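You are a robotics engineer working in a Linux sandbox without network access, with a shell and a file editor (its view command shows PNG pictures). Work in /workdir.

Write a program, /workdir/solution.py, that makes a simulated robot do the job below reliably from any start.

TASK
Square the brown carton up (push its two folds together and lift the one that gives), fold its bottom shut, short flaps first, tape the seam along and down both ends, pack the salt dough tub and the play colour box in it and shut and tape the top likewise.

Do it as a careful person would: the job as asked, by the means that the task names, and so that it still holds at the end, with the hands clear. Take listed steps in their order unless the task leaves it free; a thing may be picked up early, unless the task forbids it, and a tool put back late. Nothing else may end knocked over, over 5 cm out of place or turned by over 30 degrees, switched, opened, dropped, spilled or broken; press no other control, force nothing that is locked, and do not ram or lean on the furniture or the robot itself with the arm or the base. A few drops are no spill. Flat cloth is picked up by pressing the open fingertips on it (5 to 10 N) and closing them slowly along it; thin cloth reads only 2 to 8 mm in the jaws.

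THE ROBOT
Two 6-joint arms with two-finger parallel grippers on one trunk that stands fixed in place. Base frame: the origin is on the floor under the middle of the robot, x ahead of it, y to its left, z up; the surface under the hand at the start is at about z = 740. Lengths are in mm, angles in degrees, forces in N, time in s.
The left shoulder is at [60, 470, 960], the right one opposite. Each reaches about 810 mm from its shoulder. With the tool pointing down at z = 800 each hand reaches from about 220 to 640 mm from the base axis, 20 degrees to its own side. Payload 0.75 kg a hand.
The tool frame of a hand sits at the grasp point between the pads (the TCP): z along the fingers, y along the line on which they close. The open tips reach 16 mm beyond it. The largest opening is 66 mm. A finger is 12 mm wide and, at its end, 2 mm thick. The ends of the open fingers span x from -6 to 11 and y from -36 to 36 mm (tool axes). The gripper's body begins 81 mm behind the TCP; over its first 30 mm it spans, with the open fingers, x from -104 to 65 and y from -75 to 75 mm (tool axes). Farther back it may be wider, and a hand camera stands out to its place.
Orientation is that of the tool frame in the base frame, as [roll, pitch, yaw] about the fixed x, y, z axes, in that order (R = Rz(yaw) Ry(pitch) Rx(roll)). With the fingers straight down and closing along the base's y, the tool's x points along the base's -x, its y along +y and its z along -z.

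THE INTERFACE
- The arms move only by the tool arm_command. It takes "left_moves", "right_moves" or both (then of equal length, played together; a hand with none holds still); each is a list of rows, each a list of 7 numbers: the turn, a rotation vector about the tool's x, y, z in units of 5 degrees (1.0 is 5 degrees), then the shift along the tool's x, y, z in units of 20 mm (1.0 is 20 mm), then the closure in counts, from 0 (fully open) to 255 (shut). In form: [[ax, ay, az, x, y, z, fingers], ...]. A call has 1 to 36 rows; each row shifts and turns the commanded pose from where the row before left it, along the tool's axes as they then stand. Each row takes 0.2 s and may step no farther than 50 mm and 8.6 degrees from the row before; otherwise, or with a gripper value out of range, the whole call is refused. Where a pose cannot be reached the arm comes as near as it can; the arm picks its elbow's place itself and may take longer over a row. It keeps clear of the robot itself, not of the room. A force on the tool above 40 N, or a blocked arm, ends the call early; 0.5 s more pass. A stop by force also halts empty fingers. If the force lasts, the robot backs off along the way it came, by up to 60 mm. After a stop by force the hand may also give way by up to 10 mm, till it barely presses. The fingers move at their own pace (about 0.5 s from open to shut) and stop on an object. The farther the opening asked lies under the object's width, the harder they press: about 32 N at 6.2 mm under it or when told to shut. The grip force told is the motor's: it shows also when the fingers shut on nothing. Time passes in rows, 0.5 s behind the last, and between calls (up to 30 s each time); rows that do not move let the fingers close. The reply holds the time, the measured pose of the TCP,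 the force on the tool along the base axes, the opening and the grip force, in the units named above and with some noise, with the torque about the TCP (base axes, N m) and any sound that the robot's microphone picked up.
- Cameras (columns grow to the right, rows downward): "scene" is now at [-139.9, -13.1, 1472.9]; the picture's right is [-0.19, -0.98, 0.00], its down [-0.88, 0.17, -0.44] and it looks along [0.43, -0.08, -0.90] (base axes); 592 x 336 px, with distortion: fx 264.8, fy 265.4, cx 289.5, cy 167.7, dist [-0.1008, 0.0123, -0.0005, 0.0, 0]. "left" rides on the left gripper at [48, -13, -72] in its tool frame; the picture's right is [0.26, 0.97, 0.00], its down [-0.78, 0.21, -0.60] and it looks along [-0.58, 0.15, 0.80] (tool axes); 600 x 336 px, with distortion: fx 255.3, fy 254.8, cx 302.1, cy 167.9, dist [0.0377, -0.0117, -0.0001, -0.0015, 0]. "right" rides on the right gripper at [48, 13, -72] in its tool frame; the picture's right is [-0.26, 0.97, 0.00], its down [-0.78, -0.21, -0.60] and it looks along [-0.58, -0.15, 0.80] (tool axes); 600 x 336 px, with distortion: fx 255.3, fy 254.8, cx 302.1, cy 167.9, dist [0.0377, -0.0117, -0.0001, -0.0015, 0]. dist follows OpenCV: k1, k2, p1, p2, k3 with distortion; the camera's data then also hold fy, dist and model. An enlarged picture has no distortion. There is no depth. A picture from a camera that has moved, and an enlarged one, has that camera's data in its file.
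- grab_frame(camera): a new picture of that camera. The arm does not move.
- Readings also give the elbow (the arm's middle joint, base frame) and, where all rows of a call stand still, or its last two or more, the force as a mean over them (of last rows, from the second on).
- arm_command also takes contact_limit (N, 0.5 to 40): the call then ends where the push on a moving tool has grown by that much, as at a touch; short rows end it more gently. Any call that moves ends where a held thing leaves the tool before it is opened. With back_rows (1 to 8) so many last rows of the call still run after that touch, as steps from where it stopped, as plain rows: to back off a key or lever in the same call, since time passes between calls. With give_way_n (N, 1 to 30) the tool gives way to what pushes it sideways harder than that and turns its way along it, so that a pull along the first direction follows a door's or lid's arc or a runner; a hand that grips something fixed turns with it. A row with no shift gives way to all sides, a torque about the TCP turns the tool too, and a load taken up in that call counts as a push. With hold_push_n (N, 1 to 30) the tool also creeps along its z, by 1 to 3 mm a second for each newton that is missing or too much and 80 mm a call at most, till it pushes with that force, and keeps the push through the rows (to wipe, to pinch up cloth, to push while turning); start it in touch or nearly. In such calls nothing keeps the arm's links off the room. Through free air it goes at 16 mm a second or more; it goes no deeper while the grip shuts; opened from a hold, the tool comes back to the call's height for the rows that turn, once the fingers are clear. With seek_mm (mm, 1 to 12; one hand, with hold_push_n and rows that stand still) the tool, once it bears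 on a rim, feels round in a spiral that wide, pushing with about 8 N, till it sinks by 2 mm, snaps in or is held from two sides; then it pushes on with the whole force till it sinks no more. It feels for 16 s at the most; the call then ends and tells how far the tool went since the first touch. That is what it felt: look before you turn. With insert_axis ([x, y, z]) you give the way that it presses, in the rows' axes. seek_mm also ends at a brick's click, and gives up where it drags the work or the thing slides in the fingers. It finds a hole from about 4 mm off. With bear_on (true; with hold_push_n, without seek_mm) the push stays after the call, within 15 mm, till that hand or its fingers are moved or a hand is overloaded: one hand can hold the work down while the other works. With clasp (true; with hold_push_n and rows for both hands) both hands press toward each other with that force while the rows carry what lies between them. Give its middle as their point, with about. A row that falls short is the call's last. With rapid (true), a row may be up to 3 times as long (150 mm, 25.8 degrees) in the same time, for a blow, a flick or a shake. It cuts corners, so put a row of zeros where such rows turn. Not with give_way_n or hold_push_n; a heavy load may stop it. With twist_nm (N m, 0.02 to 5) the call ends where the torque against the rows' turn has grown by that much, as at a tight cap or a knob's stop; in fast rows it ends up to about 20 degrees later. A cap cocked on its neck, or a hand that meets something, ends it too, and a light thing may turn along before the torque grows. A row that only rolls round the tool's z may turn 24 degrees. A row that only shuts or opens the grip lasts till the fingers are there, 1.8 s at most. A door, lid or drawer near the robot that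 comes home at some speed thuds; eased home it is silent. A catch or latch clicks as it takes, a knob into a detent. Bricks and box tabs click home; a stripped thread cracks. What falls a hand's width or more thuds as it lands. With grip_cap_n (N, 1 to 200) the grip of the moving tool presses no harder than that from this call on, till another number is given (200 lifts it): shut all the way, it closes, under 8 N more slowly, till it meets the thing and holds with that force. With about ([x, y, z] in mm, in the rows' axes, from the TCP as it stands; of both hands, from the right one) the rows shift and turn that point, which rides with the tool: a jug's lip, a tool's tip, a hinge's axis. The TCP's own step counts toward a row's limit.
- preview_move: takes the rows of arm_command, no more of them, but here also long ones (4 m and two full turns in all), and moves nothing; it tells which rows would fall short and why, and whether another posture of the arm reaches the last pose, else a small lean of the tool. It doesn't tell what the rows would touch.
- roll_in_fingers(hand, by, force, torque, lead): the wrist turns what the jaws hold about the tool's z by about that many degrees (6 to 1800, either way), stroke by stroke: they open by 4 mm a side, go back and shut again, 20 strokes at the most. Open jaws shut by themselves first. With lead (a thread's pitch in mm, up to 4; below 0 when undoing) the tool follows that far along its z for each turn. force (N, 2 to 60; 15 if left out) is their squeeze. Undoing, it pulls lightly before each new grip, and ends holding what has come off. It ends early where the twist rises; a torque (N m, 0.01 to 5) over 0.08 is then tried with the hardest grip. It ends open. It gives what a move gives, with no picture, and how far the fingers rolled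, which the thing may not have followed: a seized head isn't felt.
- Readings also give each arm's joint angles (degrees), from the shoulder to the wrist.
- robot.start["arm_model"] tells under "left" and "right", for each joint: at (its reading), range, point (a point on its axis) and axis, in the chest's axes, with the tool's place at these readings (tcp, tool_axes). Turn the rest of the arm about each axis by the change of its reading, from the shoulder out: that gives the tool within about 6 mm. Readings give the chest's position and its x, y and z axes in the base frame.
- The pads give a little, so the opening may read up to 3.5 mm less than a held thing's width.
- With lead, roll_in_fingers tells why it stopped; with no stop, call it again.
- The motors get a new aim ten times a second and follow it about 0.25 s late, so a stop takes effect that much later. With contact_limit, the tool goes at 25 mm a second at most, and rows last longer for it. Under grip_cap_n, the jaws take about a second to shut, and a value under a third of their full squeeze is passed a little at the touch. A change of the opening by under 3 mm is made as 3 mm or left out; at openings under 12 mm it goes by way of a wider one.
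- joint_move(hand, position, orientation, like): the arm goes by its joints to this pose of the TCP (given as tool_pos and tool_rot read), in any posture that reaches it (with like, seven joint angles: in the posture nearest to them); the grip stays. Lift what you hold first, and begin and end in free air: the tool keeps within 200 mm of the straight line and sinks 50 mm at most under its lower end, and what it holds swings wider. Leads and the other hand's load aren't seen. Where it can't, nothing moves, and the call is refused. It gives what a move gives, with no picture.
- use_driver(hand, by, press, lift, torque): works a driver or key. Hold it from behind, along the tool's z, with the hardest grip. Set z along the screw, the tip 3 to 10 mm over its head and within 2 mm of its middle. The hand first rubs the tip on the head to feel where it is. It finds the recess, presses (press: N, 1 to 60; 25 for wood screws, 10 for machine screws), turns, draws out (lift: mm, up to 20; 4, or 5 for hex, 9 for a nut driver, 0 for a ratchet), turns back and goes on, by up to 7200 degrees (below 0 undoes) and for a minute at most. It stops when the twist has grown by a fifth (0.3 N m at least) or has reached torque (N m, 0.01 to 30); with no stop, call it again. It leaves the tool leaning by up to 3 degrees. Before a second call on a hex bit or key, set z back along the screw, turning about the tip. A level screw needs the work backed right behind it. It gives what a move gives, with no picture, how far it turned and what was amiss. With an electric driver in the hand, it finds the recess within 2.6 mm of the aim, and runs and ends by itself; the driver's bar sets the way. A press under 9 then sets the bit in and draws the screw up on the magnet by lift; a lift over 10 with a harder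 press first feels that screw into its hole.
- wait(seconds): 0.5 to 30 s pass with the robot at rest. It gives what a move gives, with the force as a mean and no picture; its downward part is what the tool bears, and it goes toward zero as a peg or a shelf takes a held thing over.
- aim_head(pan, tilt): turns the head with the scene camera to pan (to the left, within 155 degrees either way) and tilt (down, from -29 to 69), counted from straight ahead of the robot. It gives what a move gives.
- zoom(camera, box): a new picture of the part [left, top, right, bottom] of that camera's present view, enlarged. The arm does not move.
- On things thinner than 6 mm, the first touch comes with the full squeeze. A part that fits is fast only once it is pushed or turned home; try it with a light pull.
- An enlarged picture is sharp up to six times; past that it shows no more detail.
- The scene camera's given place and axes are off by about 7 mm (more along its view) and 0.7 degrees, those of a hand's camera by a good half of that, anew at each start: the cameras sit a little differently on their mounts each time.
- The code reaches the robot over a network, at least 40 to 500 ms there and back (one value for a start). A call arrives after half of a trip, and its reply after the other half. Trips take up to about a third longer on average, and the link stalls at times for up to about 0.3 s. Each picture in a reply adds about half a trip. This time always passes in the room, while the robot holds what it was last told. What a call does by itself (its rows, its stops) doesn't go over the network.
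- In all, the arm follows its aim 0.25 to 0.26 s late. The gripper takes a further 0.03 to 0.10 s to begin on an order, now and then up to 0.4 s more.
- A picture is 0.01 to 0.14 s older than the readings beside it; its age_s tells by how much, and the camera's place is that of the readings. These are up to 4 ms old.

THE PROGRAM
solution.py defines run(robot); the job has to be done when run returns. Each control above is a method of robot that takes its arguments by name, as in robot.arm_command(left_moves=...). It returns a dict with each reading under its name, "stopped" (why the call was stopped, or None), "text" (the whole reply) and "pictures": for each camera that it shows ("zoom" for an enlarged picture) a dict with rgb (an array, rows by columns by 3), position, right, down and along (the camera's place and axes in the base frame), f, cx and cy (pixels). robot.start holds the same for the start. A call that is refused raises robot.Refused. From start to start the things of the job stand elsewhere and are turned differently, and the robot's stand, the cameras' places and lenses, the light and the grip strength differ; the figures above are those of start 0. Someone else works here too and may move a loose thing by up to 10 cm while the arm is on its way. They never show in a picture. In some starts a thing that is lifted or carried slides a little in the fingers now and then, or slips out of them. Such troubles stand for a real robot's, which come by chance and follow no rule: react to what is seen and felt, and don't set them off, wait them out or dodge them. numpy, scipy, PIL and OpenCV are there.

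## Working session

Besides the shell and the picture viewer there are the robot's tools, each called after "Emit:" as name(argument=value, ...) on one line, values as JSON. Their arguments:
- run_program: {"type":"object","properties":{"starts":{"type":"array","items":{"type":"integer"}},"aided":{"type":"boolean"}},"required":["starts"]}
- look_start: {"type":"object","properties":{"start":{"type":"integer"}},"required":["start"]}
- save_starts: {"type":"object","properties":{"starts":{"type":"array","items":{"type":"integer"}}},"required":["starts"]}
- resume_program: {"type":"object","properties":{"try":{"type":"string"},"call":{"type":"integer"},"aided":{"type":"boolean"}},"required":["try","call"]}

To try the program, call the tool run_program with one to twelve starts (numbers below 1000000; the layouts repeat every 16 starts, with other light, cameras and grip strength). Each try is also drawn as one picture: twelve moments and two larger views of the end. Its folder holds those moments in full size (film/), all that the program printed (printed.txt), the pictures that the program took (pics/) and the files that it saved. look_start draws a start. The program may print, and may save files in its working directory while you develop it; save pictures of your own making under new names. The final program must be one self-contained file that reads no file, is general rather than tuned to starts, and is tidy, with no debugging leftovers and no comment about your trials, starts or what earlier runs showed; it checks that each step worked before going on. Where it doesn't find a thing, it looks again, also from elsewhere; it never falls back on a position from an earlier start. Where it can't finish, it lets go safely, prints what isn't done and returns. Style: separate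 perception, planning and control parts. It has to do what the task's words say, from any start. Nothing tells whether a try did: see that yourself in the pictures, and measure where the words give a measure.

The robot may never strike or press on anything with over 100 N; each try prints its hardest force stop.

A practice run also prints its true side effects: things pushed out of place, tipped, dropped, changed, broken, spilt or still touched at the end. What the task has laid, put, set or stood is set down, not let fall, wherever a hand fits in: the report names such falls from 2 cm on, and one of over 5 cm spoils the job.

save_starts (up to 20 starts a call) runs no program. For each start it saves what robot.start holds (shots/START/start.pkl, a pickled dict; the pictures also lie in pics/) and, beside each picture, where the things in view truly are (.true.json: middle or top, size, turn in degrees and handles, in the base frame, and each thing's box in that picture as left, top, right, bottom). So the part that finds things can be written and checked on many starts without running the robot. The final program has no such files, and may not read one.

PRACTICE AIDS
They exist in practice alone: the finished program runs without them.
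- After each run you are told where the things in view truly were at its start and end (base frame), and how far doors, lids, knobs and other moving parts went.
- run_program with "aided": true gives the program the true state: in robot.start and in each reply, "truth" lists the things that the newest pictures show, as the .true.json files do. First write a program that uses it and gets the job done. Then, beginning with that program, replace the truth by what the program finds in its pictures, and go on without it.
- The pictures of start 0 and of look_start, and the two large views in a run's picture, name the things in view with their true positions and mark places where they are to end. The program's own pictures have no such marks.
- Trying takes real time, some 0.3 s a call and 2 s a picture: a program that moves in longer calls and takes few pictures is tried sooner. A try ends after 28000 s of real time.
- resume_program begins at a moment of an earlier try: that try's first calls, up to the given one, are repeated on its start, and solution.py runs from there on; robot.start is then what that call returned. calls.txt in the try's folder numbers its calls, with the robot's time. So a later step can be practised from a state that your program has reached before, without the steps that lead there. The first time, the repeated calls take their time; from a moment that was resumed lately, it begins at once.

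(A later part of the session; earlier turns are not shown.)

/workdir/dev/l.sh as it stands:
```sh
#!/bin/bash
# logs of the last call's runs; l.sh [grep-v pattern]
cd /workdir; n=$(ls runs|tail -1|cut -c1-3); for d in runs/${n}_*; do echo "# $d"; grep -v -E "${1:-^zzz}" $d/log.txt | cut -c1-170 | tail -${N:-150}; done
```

Emit:
run_program(starts=[0,1,2,3], aided=true)

```text
start 0: the program ran to its end; ended at 1305 s after 665 calls; force stops 0; side effects: parcel back bottom is still touched; parcel front bottom is still touched; picture: runs/114_start0/film.png
truly, at the start (base frame, mm): brown carton middle [472.0, -96.0, 742.0], turned -92.0 degrees; salt dough tub middle [300.0, 72.0, 771.0], turned 142.0 degrees; brown carton inside top [430.0, -95.0, 813.0], turned -92.0 degrees; play colour box middle [466.0, 128.0, 765.0], turned -179.0 degrees; brown carton back bottom flap middle [384.0, -233.0, 751.0], turned to 0.0 degrees (shut 90.0, open 0.0); brown carton front bottom flap middle [388.0, -93.0, 742.0], turned to 0.0 degrees (shut 90.0, open 0.0); brown carton left bottom flap middle [393.0, -63.0, 748.0], turned to 0.0 degrees (shut 90.0, open 0.0); brown carton back wall middle [468.0, -236.0, 751.0], turned to 178.0 degrees (shut 90.0, open 0.0); brown carton left wall middle [473.0, -66.0, 748.0], turned to 2.0 degrees (shut 90.0, open 0.0); noodle die middle [328.0, 350.0, 747.0], turned 90.0 degrees; pin cap middle [423.0, 350.0, 749.0], turned 90.0 degrees; brown carton back top flap middle [551.0, -238.0, 751.0], turned to 0.0 degrees (shut 90.0, open 0.0); brown carton left top flap middle [552.0, -68.0, 748.0], turned to 0.0 degrees (shut 90.0, open 0.0); brown carton front top flap middle [555.0, -98.0, 742.0], turned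 to 0.0 degrees (shut 90.0, open 0.0); press piston middle [528.0, 345.0, 777.0], turned 90.0 degrees; red tape gun middle [436.0, -430.0, 769.0], turned 5.0 degrees
truly, at the end (base frame, mm): brown carton middle [299.0, -154.0, 859.0], turned -42.0 degrees; salt dough tub middle [360.0, 248.0, 771.0], turned 162.0 degrees; brown carton inside top [347.0, -101.0, 901.0], turned -42.0 degrees; play colour box middle [480.0, 227.0, 765.0], turned 136.0 degrees; brown carton left bottom flap middle [299.0, -60.0, 903.0], turned to 90.0 degrees (shut 90.0, open 0.0); brown carton left wall middle [274.0, -35.0, 859.0], turned to 87.4 degrees (shut 90.0, open 0.0); brown carton front bottom flap middle [323.0, -128.0, 907.0], turned to 90.3 degrees (shut 90.0, open 0.0); brown carton back bottom flap middle [376.0, -78.0, 907.0], turned to 90.3 degrees (shut 90.0, open 0.0); brown carton right bottom flap middle [399.0, -146.0, 903.0], turned to 90.7 degrees (shut 90.0, open 0.0); brown carton left top flap middle [274.0, -35.0, 779.0], turned to -0.0 degrees (shut 90.0, open 0.0); brown carton front top flap middle [300.0, -153.0, 775.0], turned to 2.0 degrees (shut 90.0, open 0.0); brown carton right wall middle [425.0, -171.0, 859.0], turned to 87.4 degrees (shut 90.0, open 0.0); brown carton right top flap middle [425.0, -171.0, 779.0], turned to 0.1 degrees (shut 90.0, open 0.0); red tape gun middle [239.0, -418.0, 767.0], turned 82.0 degrees; noodle die middle [328.0, 350.0, 747.0], turned 90.0 degrees; carton leaflet middle [723.0, -116.0, 873.0], turned -91.0 degrees
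truly, parts that move: brown carton back bottom flap turns from 90 (shut) to 0 (open) degrees: 0 at the start, -10.8 to 90.4 on the way, 90.3 at the end; brown carton front bottom flap turns from 90 (shut) to 0 (open) degrees: 0 at the start, 0 to 90.5 on the way, 90.3 at the end; brown carton left bottom flap turns from 90 (shut) to 0 (open) degrees: 0 at the start, 0 to 96.2 on the way, 90 at the end; brown carton back wall turns from 90 (shut) to 0 (open) degrees: 178 at the start, 45 to 178 on the way, 92.6 at the end; brown carton left wall turns from 90 (shut) to 0 (open) degrees: 2 at the start, 2 to 135 on the way, 87.4 at the end; brown carton back top flap turns from 90 (shut) to 0 (open) degrees: 0 at the start, -4.7 to 2.4 on the way, 2.2 at the end; brown carton left top flap turns from 90 (shut) to 0 (open) degrees: 0 at the start, -0.2 to 0 on the way, -0 at the end; brown carton front top flap turns from 90 (shut) to 0 (open) degrees: 0 at the start, -0.2 to 6.3 on the way, 2 at the end

start 1: the program ran to its end; ended at 1429 s after 740 calls; force stops 0; side effects: none; picture: runs/114_start1/film.png
truly, at the start (base frame, mm): brown carton middle [351.0, -128.0, 742.0], turned -100.0 degrees; salt dough tub middle [336.0, 49.0, 771.0], turned 167.0 degrees; brown carton inside top [309.0, -121.0, 813.0], turned -100.0 degrees; play colour box middle [486.0, 142.0, 765.0], turned 160.0 degrees; brown carton left wall middle [356.0, -99.0, 748.0], turned to 2.0 degrees (shut 90.0, open 0.0); brown carton left bottom flap middle [277.0, -85.0, 748.0], turned to 0.0 degrees (shut 90.0, open 0.0); brown carton front bottom flap middle [268.0, -114.0, 742.0], turned to 0.0 degrees (shut 90.0, open 0.0); brown carton back wall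 middle [326.0, -266.0, 751.0], turned to 178.0 degrees (shut 90.0, open 0.0); brown carton back bottom flap middle [244.0, -251.0, 751.0], turned to 0.0 degrees (shut 90.0, open 0.0); brown carton left top flap middle [435.0, -113.0, 748.0], turned to 0.0 degrees (shut 90.0, open 0.0); brown carton front top flap middle [433.0, -143.0, 742.0], turned to 0.0 degrees (shut 90.0, open 0.0); brown carton back top flap middle [409.0, -281.0, 751.0], turned to 0.0 degrees (shut 90.0, open 0.0); pin cap middle [373.0, 300.0, 749.0], turned 90.0 degrees; noodle die middle [278.0, 300.0, 747.0], turned 90.0 degrees; carton leaflet middle [599.0, -149.0, 873.0], turned -92.0 degrees; press piston middle [478.0, 295.0, 777.0], turned 90.0 degrees
truly, at the end (base frame, mm): brown carton middle [261.0, -148.0, 859.0], turned -44.0 degrees; salt dough tub middle [358.0, 242.0, 771.0], turned 169.0 degrees; brown carton inside top [311.0, -96.0, 901.0], turned -44.0 degrees; play colour box middle [476.0, 202.0, 765.0], turned -178.0 degrees; lever knob middle [383.0, 390.0, 757.0], turned 90.0 degrees; pin cap middle [373.0, 300.0, 749.0], turned 90.0 degrees; star die middle [288.0, 390.0, 747.0], turned 90.0 degrees; noodle die middle [278.0, 300.0, 747.0], turned 90.0 degrees; red tape gun middle [417.0, -467.0, 769.0], turned 13.0 degrees; brown carton right bottom flap middle [361.0, -143.0, 903.0], turned to 90.8 degrees (shut 90.0, open 0.0); brown carton right wall middle [386.0, -168.0, 859.0], turned to 87.6 degrees (shut 90.0, open 0.0); press barrel middle [488.0, 385.0, 775.0], turned 90.0 degrees; press piston middle [478.0, 295.0, 777.0], turned 90.0 degrees; brown carton front bottom flap middle [286.0, -122.0, 907.0], turned to 90.3 degrees (shut 90.0, open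 0.0); press stand middle [436.0, 515.0, 837.0], turned -90.0 degrees; brown carton right top flap middle [386.0, -169.0, 779.0], turned to -0.0 degrees (shut 90.0, open 0.0)
truly, parts that move: brown carton left wall turns from 90 (shut) to 0 (open) degrees: 2 at the start, 2 to 135 on the way, 87.6 at the end; brown carton left bottom flap turns from 90 (shut) to 0 (open) degrees: 0 at the start, 0 to 102.3 on the way, 90 at the end; brown carton front bottom flap turns from 90 (shut) to 0 (open) degrees: 0 at the start, 0 to 90.5 on the way, 90.3 at the end; brown carton back wall turns from 90 (shut) to 0 (open) degrees: 178 at the start, 45 to 178 on the way, 92.4 at the end; brown carton back bottom flap turns from 90 (shut) to 0 (open) degrees: 0 at the start, -10.7 to 90.4 on the way, 90.4 at the end; brown carton left top flap turns from 90 (shut) to 0 (open) degrees: 0 at the start, 0 to 0 on the way, 0 at the end; brown carton front top flap turns from 90 (shut) to 0 (open) degrees: 0 at the start, -0.6 to 6.8 on the way, 1.3 at the end; brown carton back top flap turns from 90 (shut) to 0 (open) degrees: 0 at the start, -2.2 to 2.1 on the way, 1 at the end

start 2: the program ran to its end; ended at 244 s after 165 calls; force stops 0; side effects: none; picture: runs/114_start2/film.png
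truly, at the start (base frame, mm): salt dough tub middle [374.0, 152.0, 771.0], turned -129.0 degrees; brown carton inside top [416.0, -64.0, 813.0], turned -106.0 degrees; play colour box middle [578.0, 174.0, 765.0], turned 20.0 degrees; catch dish middle [378.0, 740.0, 751.0], turned 90.0 degrees; pivot pin middle [493.0, 745.0, 780.0], turned 90.0 degrees; brown carton back bottom flap middle [336.0, -187.0, 751.0], turned to 0.0 degrees (shut 90.0, open 0.0); brown carton back wall middle [417.0, -210.0, 751.0], turned to 178.0 degrees (shut 90.0, open 0.0); brown carton front bottom flap middle [376.0, -53.0, 742.0], turned to 0.0 degrees (shut 90.0, open 0.0); pin block middle [493.0, 745.0, 762.0], turned -90.0 degrees; brown carton left bottom flap middle [388.0, -25.0, 748.0], turned to 0.0 degrees (shut 90.0, open 0.0); brown carton left wall middle [465.0, -47.0, 748.0], turned to 2.0 degrees (shut 90.0, open 0.0); press lever middle [506.0, 825.0, 756.0], turned -86.0 degrees; brown carton back top flap middle [497.0, -234.0, 751.0], turned to 0.0 degrees (shut 90.0, open 0.0); press stand middle [536.0, 615.0, 837.0], turned -90.0 degrees; star die middle [388.0, 490.0, 747.0], turned 90.0 degrees; brown carton front top flap middle [537.0, -99.0, 742.0], turned to 0.0 degrees (shut 90.0, open 0.0)
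truly, at the end (base frame, mm): brown carton middle [312.0, -160.0, 859.0], turned -45.0 degrees; salt dough tub middle [361.0, 312.0, 771.0], turned -168.0 degrees; brown carton inside top [363.0, -110.0, 901.0], turned -45.0 degrees; play colour box middle [471.0, 294.0, 765.0], turned 134.0 degrees; brown carton back bottom flap middle [422.0, -68.0, 943.0], turned to 0.0 degrees (shut 90.0, open 0.0); brown carton right bottom flap middle [439.0, -187.0, 939.0], turned to -0.0 degrees (shut 90.0, open 0.0); brown carton back wall middle [422.0, -68.0, 859.0], turned to 94.9 degrees (shut 90.0, open 0.0); brown carton right wall middle [439.0, -187.0, 859.0], turned to 85.1 degrees (shut 90.0, open 0.0); brown carton front bottom flap middle [312.0, -160.0, 943.0], turned to 0.2 degrees (shut 90.0, open 0.0); brown carton left bottom flap middle [296.0, -42.0, 939.0], turned to 0.0 degrees (shut 90.0, open 0.0); brown carton left wall middle [296.0, -42.0, 859.0], turned to 85.1 degrees (shut 90.0, open 0.0); brown carton back top flap middle [422.0, -68.0, 775.0], turned to -0.3 degrees (shut 90.0, open 0.0); brown carton right top flap middle [439.0, -187.0, 779.0], turned to -0.0 degrees (shut 90.0, open 0.0); brown carton left top flap middle [296.0, -42.0, 779.0], turned to 0.0 degrees (shut 90.0, open 0.0); brown carton front top flap middle [313.0, -160.0, 775.0], turned to 1.4 degrees (shut 90.0, open 0.0); noodle die middle [378.0, 400.0, 747.0], turned 90.0 degrees
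truly, parts that move: brown carton back bottom flap turns from 90 (shut) to 0 (open) degrees: 0 at the start, -10.2 to 0 on the way, 0 at the end; brown carton back wall turns from 90 (shut) to 0 (open) degrees: 178 at the start, 45 to 178 on the way, 94.9 at the end; brown carton front bottom flap turns from 90 (shut) to 0 (open) degrees: 0 at the start, 0 to 0.2 on the way, 0.2 at the end; brown carton left bottom flap turns from 90 (shut) to 0 (open) degrees: 0 at the start, 0 to 0 on the way, 0 at the end; brown carton left wall turns from 90 (shut) to 0 (open) degrees: 2 at the start, 2 to 135 on the way, 85.1 at the end; brown carton back top flap turns from 90 (shut) to 0 (open) degrees: 0 at the start, -0.4 to 0 on the way, -0.3 at the end; brown carton front top flap turns from 90 (shut) to 0 (open) degrees: 0 at the start, 0 to 1.5 on the way, 1.4 at the end; brown carton left top flap turns from 90 (shut) to 0 (open) degrees: 0 at the start, 0 to 0 on the way, 0 at the end

start 3: the program ran to its end; ended at 814 s after 568 calls; force stops 0; side effects: none; picture: runs/114_start3/film.png
truly, at the start (base frame, mm): salt dough tub middle [433.0, 96.0, 771.0], turned 100.0 degrees; brown carton inside top [425.0, -122.0, 813.0], turned -77.0 degrees; play colour box middle [479.0, 200.0, 765.0], turned 19.0 degrees; pivot pin middle [443.0, 695.0, 780.0], turned 90.0 degrees; pin block middle [443.0, 695.0, 762.0], turned -90.0 degrees; catch dish middle [328.0, 690.0, 751.0], turned 90.0 degrees; brown carton left bottom flap middle [381.0, -102.0, 748.0], turned to 0.0 degrees (shut 90.0, open 0.0); brown carton front bottom flap middle [384.0, -132.0, 742.0], turned to 0.0 degrees (shut 90.0, open 0.0); press lever middle [456.0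, 775.0, 756.0], turned -86.0 degrees; brown carton back bottom flap middle [416.0, -268.0, 751.0], turned to 0.0 degrees (shut 90.0, open 0.0); press stand middle [485.0, 565.0, 837.0], turned -90.0 degrees; brown carton left wall middle [459.0, -83.0, 748.0], turned to 2.0 degrees (shut 90.0, open 0.0); brown carton back wall middle [498.0, -249.0, 751.0], turned to 178.0 degrees (shut 90.0, open 0.0); brown carton left top flap middle [537.0, -65.0, 748.0], turned to 0.0 degrees (shut 90.0, open 0.0); brown carton front top flap middle [547.0, -94.0, 742.0], turned to 0.0 degrees (shut 90.0, open 0.0); star die middle [338.0, 440.0, 747.0], turned 90.0 degrees
truly, at the end (base frame, mm): brown carton middle [400.0, -75.0, 742.0], turned -89.0 degrees; salt dough tub middle [353.0, 233.0, 771.0], turned 121.0 degrees; brown carton inside top [358.0, -76.0, 813.0], turned -89.0 degrees; play colour box middle [444.0, 250.0, 765.0], turned -44.0 degrees; noodle die middle [328.0, 350.0, 747.0], turned 90.0 degrees; pin cap middle [423.0, 350.0, 749.0], turned 90.0 degrees; star die middle [338.0, 440.0, 747.0], turned 90.0 degrees; red tape gun middle [458.0, -443.0, 769.0], turned -3.0 degrees; lever knob middle [433.0, 440.0, 757.0], turned 90.0 degrees; brown carton right bottom flap middle [323.0, -177.0, 814.0], turned to 0.0 degrees (shut 90.0, open 0.0); brown carton right wall middle [403.0, -175.0, 814.0], turned to 91.5 degrees (shut 90.0, open 0.0); press piston middle [528.0, 345.0, 777.0], turned 90.0 degrees; press barrel middle [538.0, 435.0, 775.0], turned 90.0 degrees; brown carton right top flap middle [483.0, -173.0, 814.0], turned to 0.1 degrees (shut 90.0, open 0.0); brown carton back bottom flap middle [317.0, -74.0, 885.0], turned to 0.4 degrees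 (shut 90.0, open 0.0); brown carton back wall middle [400.0, -72.0, 885.0], turned to 88.5 degrees (shut 90.0, open 0.0)
truly, parts that move: brown carton left bottom flap turns from 90 (shut) to 0 (open) degrees: 0 at the start, 0 to 0.4 on the way, 0.2 at the end; brown carton front bottom flap turns from 90 (shut) to 0 (open) degrees: 0 at the start, 0 to 0.3 on the way, 0.1 at the end; brown carton back bottom flap turns from 90 (shut) to 0 (open) degrees: 0 at the start, 0 to 0.4 on the way, 0.4 at the end; brown carton left wall turns from 90 (shut) to 0 (open) degrees: 2 at the start, 2 to 135 on the way, 91.5 at the end; brown carton back wall turns from 90 (shut) to 0 (open) degrees: 178 at the start, 45 to 178 on the way, 88.5 at the end; brown carton left top flap turns from 90 (shut) to 0 (open) degrees: 0 at the start, 0 to 0.3 on the way, 0.2 at the end; brown carton front top flap turns from 90 (shut) to 0 (open) degrees: 0 at the start, 0 to 0.4 on the way, 0.2 at the end; brown carton back top flap turns from 90 (shut) to 0 (open) degrees: 0 at the start, 0 to 0.3 on the way, 0.3 at the end
```

```bash
cd /workdir; N=70 dev/l.sh 'heard: rip|heard: snap|see .* err'
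```

```text
# runs/114_start0
== ck 1 call 43 t=80
stations [400.  -56.1] [ 350. -115.] [345.  30.] edge 228.0
== ck 2 call 58 t=93
== ck 3 call 95 t=154
== ck 4 call 112 t=184
   113 fit tube [405.8 -57.6   0.4  -7.2] ('true', array([411., -57.,   0.]))
   147 fit tube [400.6  -0.8   1.9  -4. ] ('true', array([406.,   0.,   1.]))
   201 fit tube [408.  -60.1  -0.3  92.8] ('true', array([412., -58.,   1.]))
== ck 5 call 202 t=332
   219 fit carton [ 346.3 -111.1  136.5    5.4] ('true', array([ 351.8, -110.4,  859. ,  136. ]))
== ck 6 call 220 t=370
   T short [ 349 -115  860  133]  t90
   held z [71.7 11.  52.8]
== ck 7 call 267 t=449
   held tip[-45. -18.  -5.] beta 48 play -0 twist -0
   G true tip[-38. -23.   2.] beta 46 play -0 twist 2 op 21.7 q [  9.  -3.  94.   0.  89. -38.]
   held tip[-48. -18.  -5.] beta 52 play -0 twist -0
   G true tip[-41. -23.   2.] beta 50 play 1 twist -2 op 21.7 q [  8.  -3.  94.   0.  89. -38.]
   330 fit carton [ 342.3 -103.5  139.1    5. ] ('true', array([ 349. , -101.7,  859. ,  138. ]))
   331 taped False
   T taped [ 349 -102  859  138]  t90
   332 fit carton [ 341.2 -102.4  139.     5.4] ('true', array([ 349. , -101.7,  859. ,  138. ]))
   held tip[-46. -18.  -5.] beta 53 play -0 twist -0
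   G true tip[-39. -23.   0.] beta 52 play 0 twist 1 op 21.7 q [  9.  -3.  94.   0.  89. -41.]
   held tip[-50. -18.  -5.] beta 54 play -0 twist -0
   G true tip[-41. -23.   0.] beta 52 play 1 twist -2 op 21.7 q [  8.  -3.  94.   1.  89. -41.]
   406 fit carton [ 342.8 -100.8  139.3    5.3] ('true', array([350. , -99.7, 859. , 138. ]))
   407 taped False
   T taped [ 350 -100  859  138]  t90
   408 fit carton [ 342.9 -101.   139.4    5.4] ('true', array([350. , -99.7, 859. , 138. ]))
   held tip[-48. -18.  -5.] beta 48 play -0 twist -0
   G true tip[-39. -23.   0.] beta 46 play 0 twist 1 op 21.7 q [  9.  -3.  94.   0.  89. -41.]
   held tip[-49. -18.  -5.] beta 51 play -0 twist -0
   G true tip[-42. -24.   0.] beta 49 play 1 twist -5 op 21.7 q [  8.  -3.  94.   0.  89. -40.]
   480 fit carton [ 343.2 -100.7  139.6    5.4] ('true', array([351. , -99.7, 859. , 138. ]))
   481 taped False
   T taped [ 351 -100  859  138]  t90
   482 fit carton [ 343.1 -101.3  138.8    5.1] ('true', array([351. , -99.7, 859. , 138. ]))
   held tip[-48. -18.  -5.] beta 48 play -0 twist -0
   G true tip[-39. -23.  -0.] beta 47 play 1 twist 0 op 21.7 q [  9.  -4.  95.  -0.  88. -40.]
   held tip[-51. -18.  -5.] beta 51 play -0 twist -0
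   G true tip[-42. -24.   1.] beta 48 play 1 twist -1 op 21.7 q [  9.  -3.  94.   0.  88. -40.]
   559 fit carton [340.5 -97.7 139.5   5.7] ('true', array([348. , -96.7, 859. , 138. ]))
   560 taped False
   T taped [348 -97 859 138]  t90
   561 fit carton [340.4 -97.6 139.6   5.2] ('true', array([348. , -96.7, 859. , 138. ]))
   held tip[-49. -18.  -5.] beta 46 play -0 twist -0
   G true tip[-41. -23.   1.] beta 45 play 0 twist 2 op 21.7 q [  9.  -3.  94.   0.  89. -41.]
   held tip[-58. -18.  -5.] beta 56 play -0 twist -0
   G true tip[-52. -24.   2.] beta 55 play -0 twist -0 op 21.7 q [  8.  -3.  95.   1.  88. -42.]
   639 fit carton [339.3 -98.8 139.6   5.9] ('true', array([347. , -98.7, 859. , 138. ]))
   640 taped False
   T taped [347 -99 859 138]  t90
   641 fit carton [339.8 -99.7 139.1   6.3] ('true', array([347. , -98.7, 859. , 138. ]))
   ! 663 take_gun:1724 stopped in row 12 (right hand): the held thing left the tool; the commanded pose is now the measured one
CRASH Failed('the tape does not hold') [('<lambda>', 1938), ('tape', 1836), ('persist', 1284)]
   T crash [ 347 -101  859  138]  t90
# runs/114_start1
== ck 1 call 43 t=74
stations [365. -80.] [ 328. -115.] [323.  30.] edge 216.0
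== ck 2 call 58 t=84
== ck 3 call 96 t=141
== ck 4 call 112 t=168
   113 fit tube [370.2 -82.4   0.6  -9. ] ('true', array([377., -82.,   0.]))
   151 fit tube [366.8 -72.3   0.7  42.7] ('true', array([374., -69.,   2.]))
   181 fit tube [365.9 -78.4   0.9  39.8] ('true', array([373., -76.,   2.]))
   213 fit tube [367.2 -86.1   3.5  29.7] ('true', array([374., -85.,   2.]))
   245 fit tube [365.4 -90.7   2.9  91.9] ('true', array([373., -90.,   3.]))
== ck 5 call 246 t=405
   260 fit carton [ 325.  -114.2  136.7    5.4] ('true', array([ 331.8, -112.4,  859. ,  136. ]))
== ck 6 call 261 t=436
   T short [ 327 -113  860  134]  t90
   held z [70.4  8.7 54.2]
== ck 7 call 307 t=508
   held tip[-53. -18.  -5.] beta 48 play -0 twist -0
   G true tip[-46. -21.  -3.] beta 46 play -0 twist 0 op 21.8 q [  9.  -3.  94.   0.  89. -38.]
   held tip[-56. -18.  -5.] beta 54 play -0 twist -0
   G true tip[-47. -20.  -2.] beta 52 play 0 twist -2 op 21.8 q [  9.  -3.  94.   1.  89. -38.]
   375 fit carton [ 319.2 -105.1  139.7    5.6] ('true', array([ 326. , -103.7,  859. ,  138. ]))
   376 taped False
   T taped [ 326 -104  859  138]  t90
   377 fit carton [ 319.2 -105.4  139.8    5.7] ('true', array([ 326. , -103.7,  859. ,  138. ]))
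   held tip[-51. -18.  -5.] beta 53 play -0 twist -0
   G true tip[-43. -20.  -2.] beta 51 play 0 twist 1 op 21.8 q [  8.  -3.  94.   0.  89. -42.]
   held tip[-57. -18.  -5.] beta 55 play -0 twist -0
   G true tip[-48. -20.  -2.] beta 52 play 1 twist -1 op 21.8 q [  8.  -3.  94.   1.  89. -42.]
   ! 440 return_gun:1743 heard: thud stopped in row 24 (right hand): the held thing left the tool; the commanded pose is now the measured one
   440 BACK OFF ('return_gun:1743', ('stopped in row 24 (right hand): the held thing left the tool; the commanded pose is now 
   T back [ 324 -103  859  137]  t90
   448 fit carton [ 316.9 -104.1  139.3    5.9] ('true', array([ 323.9, -102.5,  859. ,  137. ]))
   held tip[-58. -18.  -5.] beta 45 play -0 twist -0
   G true tip[-51. -20.  -4.] beta 44 play -0 twist -3 op 21.8 q [  9.  -3.  94.   1.  89. -41.]
   held tip[-65. -18.  -5.] beta 48 play -0 twist -0
   G true tip[-58. -21.  -2.] beta 46 play 1 twist 1 op 21.8 q [  8.  -3.  95.   1.  89. -42.]
   515 fit carton [ 312.5 -101.5  139.     5.5] ('true', array([318.9, -99.5, 859. , 137. ]))
   516 taped False
   T taped [ 319 -100  859  137]  t90
   517 fit carton [ 312.3 -100.9  139.     5.4] ('true', array([318.9, -99.5, 859. , 137. ]))
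   held tip[-51. -18.  -5.] beta 49 play -0 twist -0
   G true tip[-44. -21.  -3.] beta 47 play -0 twist -2 op 21.8 q [  8.  -3.  94.   1.  89. -41.]
   held tip[-55. -18.  -5.] beta 53 play -0 twist -0
   G true tip[-46. -20.  -1.] beta 51 play 1 twist 1 op 21.8 q [  8.  -3.  94.   1.  88. -41.]
   593 fit carton [311.3 -99.6 138.6   5.8] ('true', array([317.9, -98.5, 859. , 137. ]))
   594 taped False
   T taped [318 -99 859 137]  t90
   595 fit carton [311.2 -99.6 139.    5.9] ('true', array([317.9, -98.5, 859. , 137. ]))
   held tip[-49. -18.  -5.] beta 50 play -0 twist -0
   G true tip[-41. -20.  -1.] beta 48 play -0 twist 1 op 21.8 q [  8.  -3.  94.  -0.  89. -41.]
   held tip[-52. -18.  -5.] beta 53 play -0 twist -0
   G true tip[-44. -20.  -1.] beta 50 play 0 twist -1 op 21.8 q [  8.  -3.  95.   1.  88. -41.]
   665 fit carton [309.3 -99.  138.8   5.6] ('true', array([315.9, -97.5, 859. , 137. ]))
   666 taped False
   T taped [316 -98 859 137]  t90
   667 fit carton [309.5 -98.6 138.5   5.5] ('true', array([315.9, -97.5, 859. , 137. ]))
   held tip[-50. -18.  -5.] beta 49 play -0 twist -0
   G true tip[-43. -21.  -2.] beta 46 play 1 twist -2 op 21.8 q [  8.  -3.  94.   0.  89. -40.]
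   held tip[-52. -18.  -5.] beta 51 play -0 twist -0
   G true tip[-45. -20.  -1.] beta 48 play 1 twist -3 op 21.8 q [  8.  -3.  94.   1.  89. -40.]
   738 fit carton [303.4 -97.3 138.    5.8] ('true', array([310.8, -96.4, 859. , 136. ]))
   739 taped False
   T taped [311 -96 859 136]  t90
CRASH Failed('the tape does not hold') [('<lambda>', 1938), ('tape', 1836), ('persist', 1284)]
   T crash [311 -96 859 136]  t90
# runs/114_start2
== ck 1 call 43 t=68
stations [400.  15.] [ 372. -115.] [367.  30.] edge 284.0
== ck 2 call 58 t=76
== ck 3 call 96 t=134
== ck 4 call 113 t=160
   114 fit tube [412.4   3.6  -1.4  -6.2] ('true', array([410.,   1.,  -3.]))
   154 fit tube [416.6   3.   -1.1  92.7] ('true', array([414.,   2.,  -1.]))
== ck 5 call 155 t=224
CRASH Failed('the right hand cannot reach [ 460. -102. 1028.]') [('stand_up', 1589), ('persist', 1280), ('attempt', 1588), ('raise_carton', 1576), ('move', 1178), ('_play
   T crash [ 363 -109  859  135] bw=95 lw=85 rw=85 t90
# runs/114_start3
== ck 1 call 43 t=72
stations [400.  -71.9] [ 350. -115.] [345.  30.] edge 232.0
== ck 2 call 58 t=82
== ck 3 call 99 t=144
== ck 4 call 116 t=172
   117 fit tube [415.1 -84.    3.   -8.6] ('true', array([418., -81.,   3.]))
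   150 fit tube [405.7 -31.2   3.9  -0.8] ('true', array([408., -28.,   4.]))
   197 fit tube [406.7 -19.3   0.8  -4.3] ('true', array([409., -15.,   1.]))
   244 fit tube [407.2 -16.6   0.4  -2.8] ('true', array([409., -14.,   1.]))
   290 fit tube [402.2 -16.    0.4  -2.3] ('true', array([404., -12.,   1.]))
   338 fit tube [404.3 -19.5  -0.2  -8. ] ('true', array([407., -16.,   0.]))
   386 fit tube [403.1 -14.4   1.   -4.7] ('true', array([405., -11.,   1.]))
   434 fit tube [403.1 -23.6  -0.4  -8.2] ('true', array([405., -21.,   0.]))
   481 fit tube [404.  -23.7  -0.3 -11.5] ('true', array([408., -21.,   0.]))
   528 fit tube [397.4 -75.3   1.2  -9.7] ('true', array([400., -73.,   1.]))
CRASH Failed('the carton does not stay square') [('square_up', 1557), ('persist', 1284)]
   T crash [400 -75   1]  t0
```

```bash
cd /workdir && wc -l src/*.py dev/*.py && ls runs | tail -8 && ls runs/114_start0
```

```text
   174 src/a_base.py
   204 src/b_control.py
   140 src/c_calibration.py
    86 src/d_things.py
   286 src/e_sight.py
   363 src/g_plan.py
   688 src/h_job.py
    12 src/z_run.py
    22 dev/base0.py
    41 dev/cal_eval.py
    18 dev/cal_eval2.py
    31 dev/calib_run.py
    68 dev/chk.py
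     5 dev/clasp.py
    15 dev/col2.py
    25 dev/colours.py
   102 dev/ctl0.py
    23 dev/cur.py
    77 dev/dbg.py
    90 dev/dbg2.py
     5 dev/ed.py
    25 dev/fit2.py
    31 dev/fit3.py
    18 dev/fit_gun.py
    17 dev/fitcal.py
    15 dev/fitk.py
    22 dev/fric.py
    72 dev/hooks.py
    23 dev/kin.py
     9 dev/lay.py
    16 dev/mont.py
     8 dev/off2.py
    21 dev/offline.py
    28 dev/packfit.py
    37 dev/pick_views.py
    22 dev/plan1.py
    24 dev/plan2.py
    18 dev/rect.py
     8 dev/safe.py
    11 dev/tape2.py
    14 dev/tape_head.py
    17 dev/test_cal.py
    34 dev/test_cal2.py
    26 dev/test_cal3.py
    26 dev/test_find.py
    23 dev/views_run.py
    29 dev/x_full.py
    12 dev/x_pack.py
  3081 total
110_start0
111_start0
112_start0
113_start0
114_start0
114_start1
114_start2
114_start3
0045_carton.png
0047_gun.png
0049_tub.png
0051_box.png
0059_tub.png
0061_tub.png
0074_tub.png
0075_box.png
0077_box.png
0094_box.png
0096_carton.png
0111_carton.png
0113_tube.pkl
0113_tube.png
0114_carton.png
0147_tube.pkl
0147_tube.png
0148_carton.png
0162_carton.png
0201_tube.pkl
0201_tube.png
0219_carton.pkl
0219_carton.png
0268_gun.png
0270_gun.png
0280_held.png
0321_held.png
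0330_carton.pkl
0330_carton.png
0331_taped.pkl
0331_taped.png
0332_carton.pkl
0332_carton.png
0339_gun.png
0341_gun.png
0353_held.png
0397_held.png
0406_carton.pkl
0406_carton.png
0407_taped.pkl
0407_taped.png
0408_carton.pkl
0408_carton.png
0415_gun.png
0417_gun.png
0429_held.png
0471_held.png
0480_carton.pkl
0480_carton.png
0481_taped.pkl
0481_taped.png
0482_carton.pkl
0482_carton.png
0491_gun.png
0493_gun.png
0508_held.png
0550_held.png
0559_carton.pkl
0559_carton.png
0560_taped.pkl
0560_taped.png
0561_carton.pkl
0561_carton.png
0569_gun.png
0571_gun.png
0584_held.png
0630_held.png
0639_carton.pkl
0639_carton.png
0640_taped.pkl
0640_taped.png
0641_carton.pkl
0641_carton.png
0648_gun.png
0650_gun.png
0665_crash.png
calls.txt
ck_1.txt
ck_2.txt
ck_3.txt
ck_4.txt
ck_5.txt
ck_6.txt
ck_7.txt
film
film.png
log.txt
pics
printed.txt
solution.py
```

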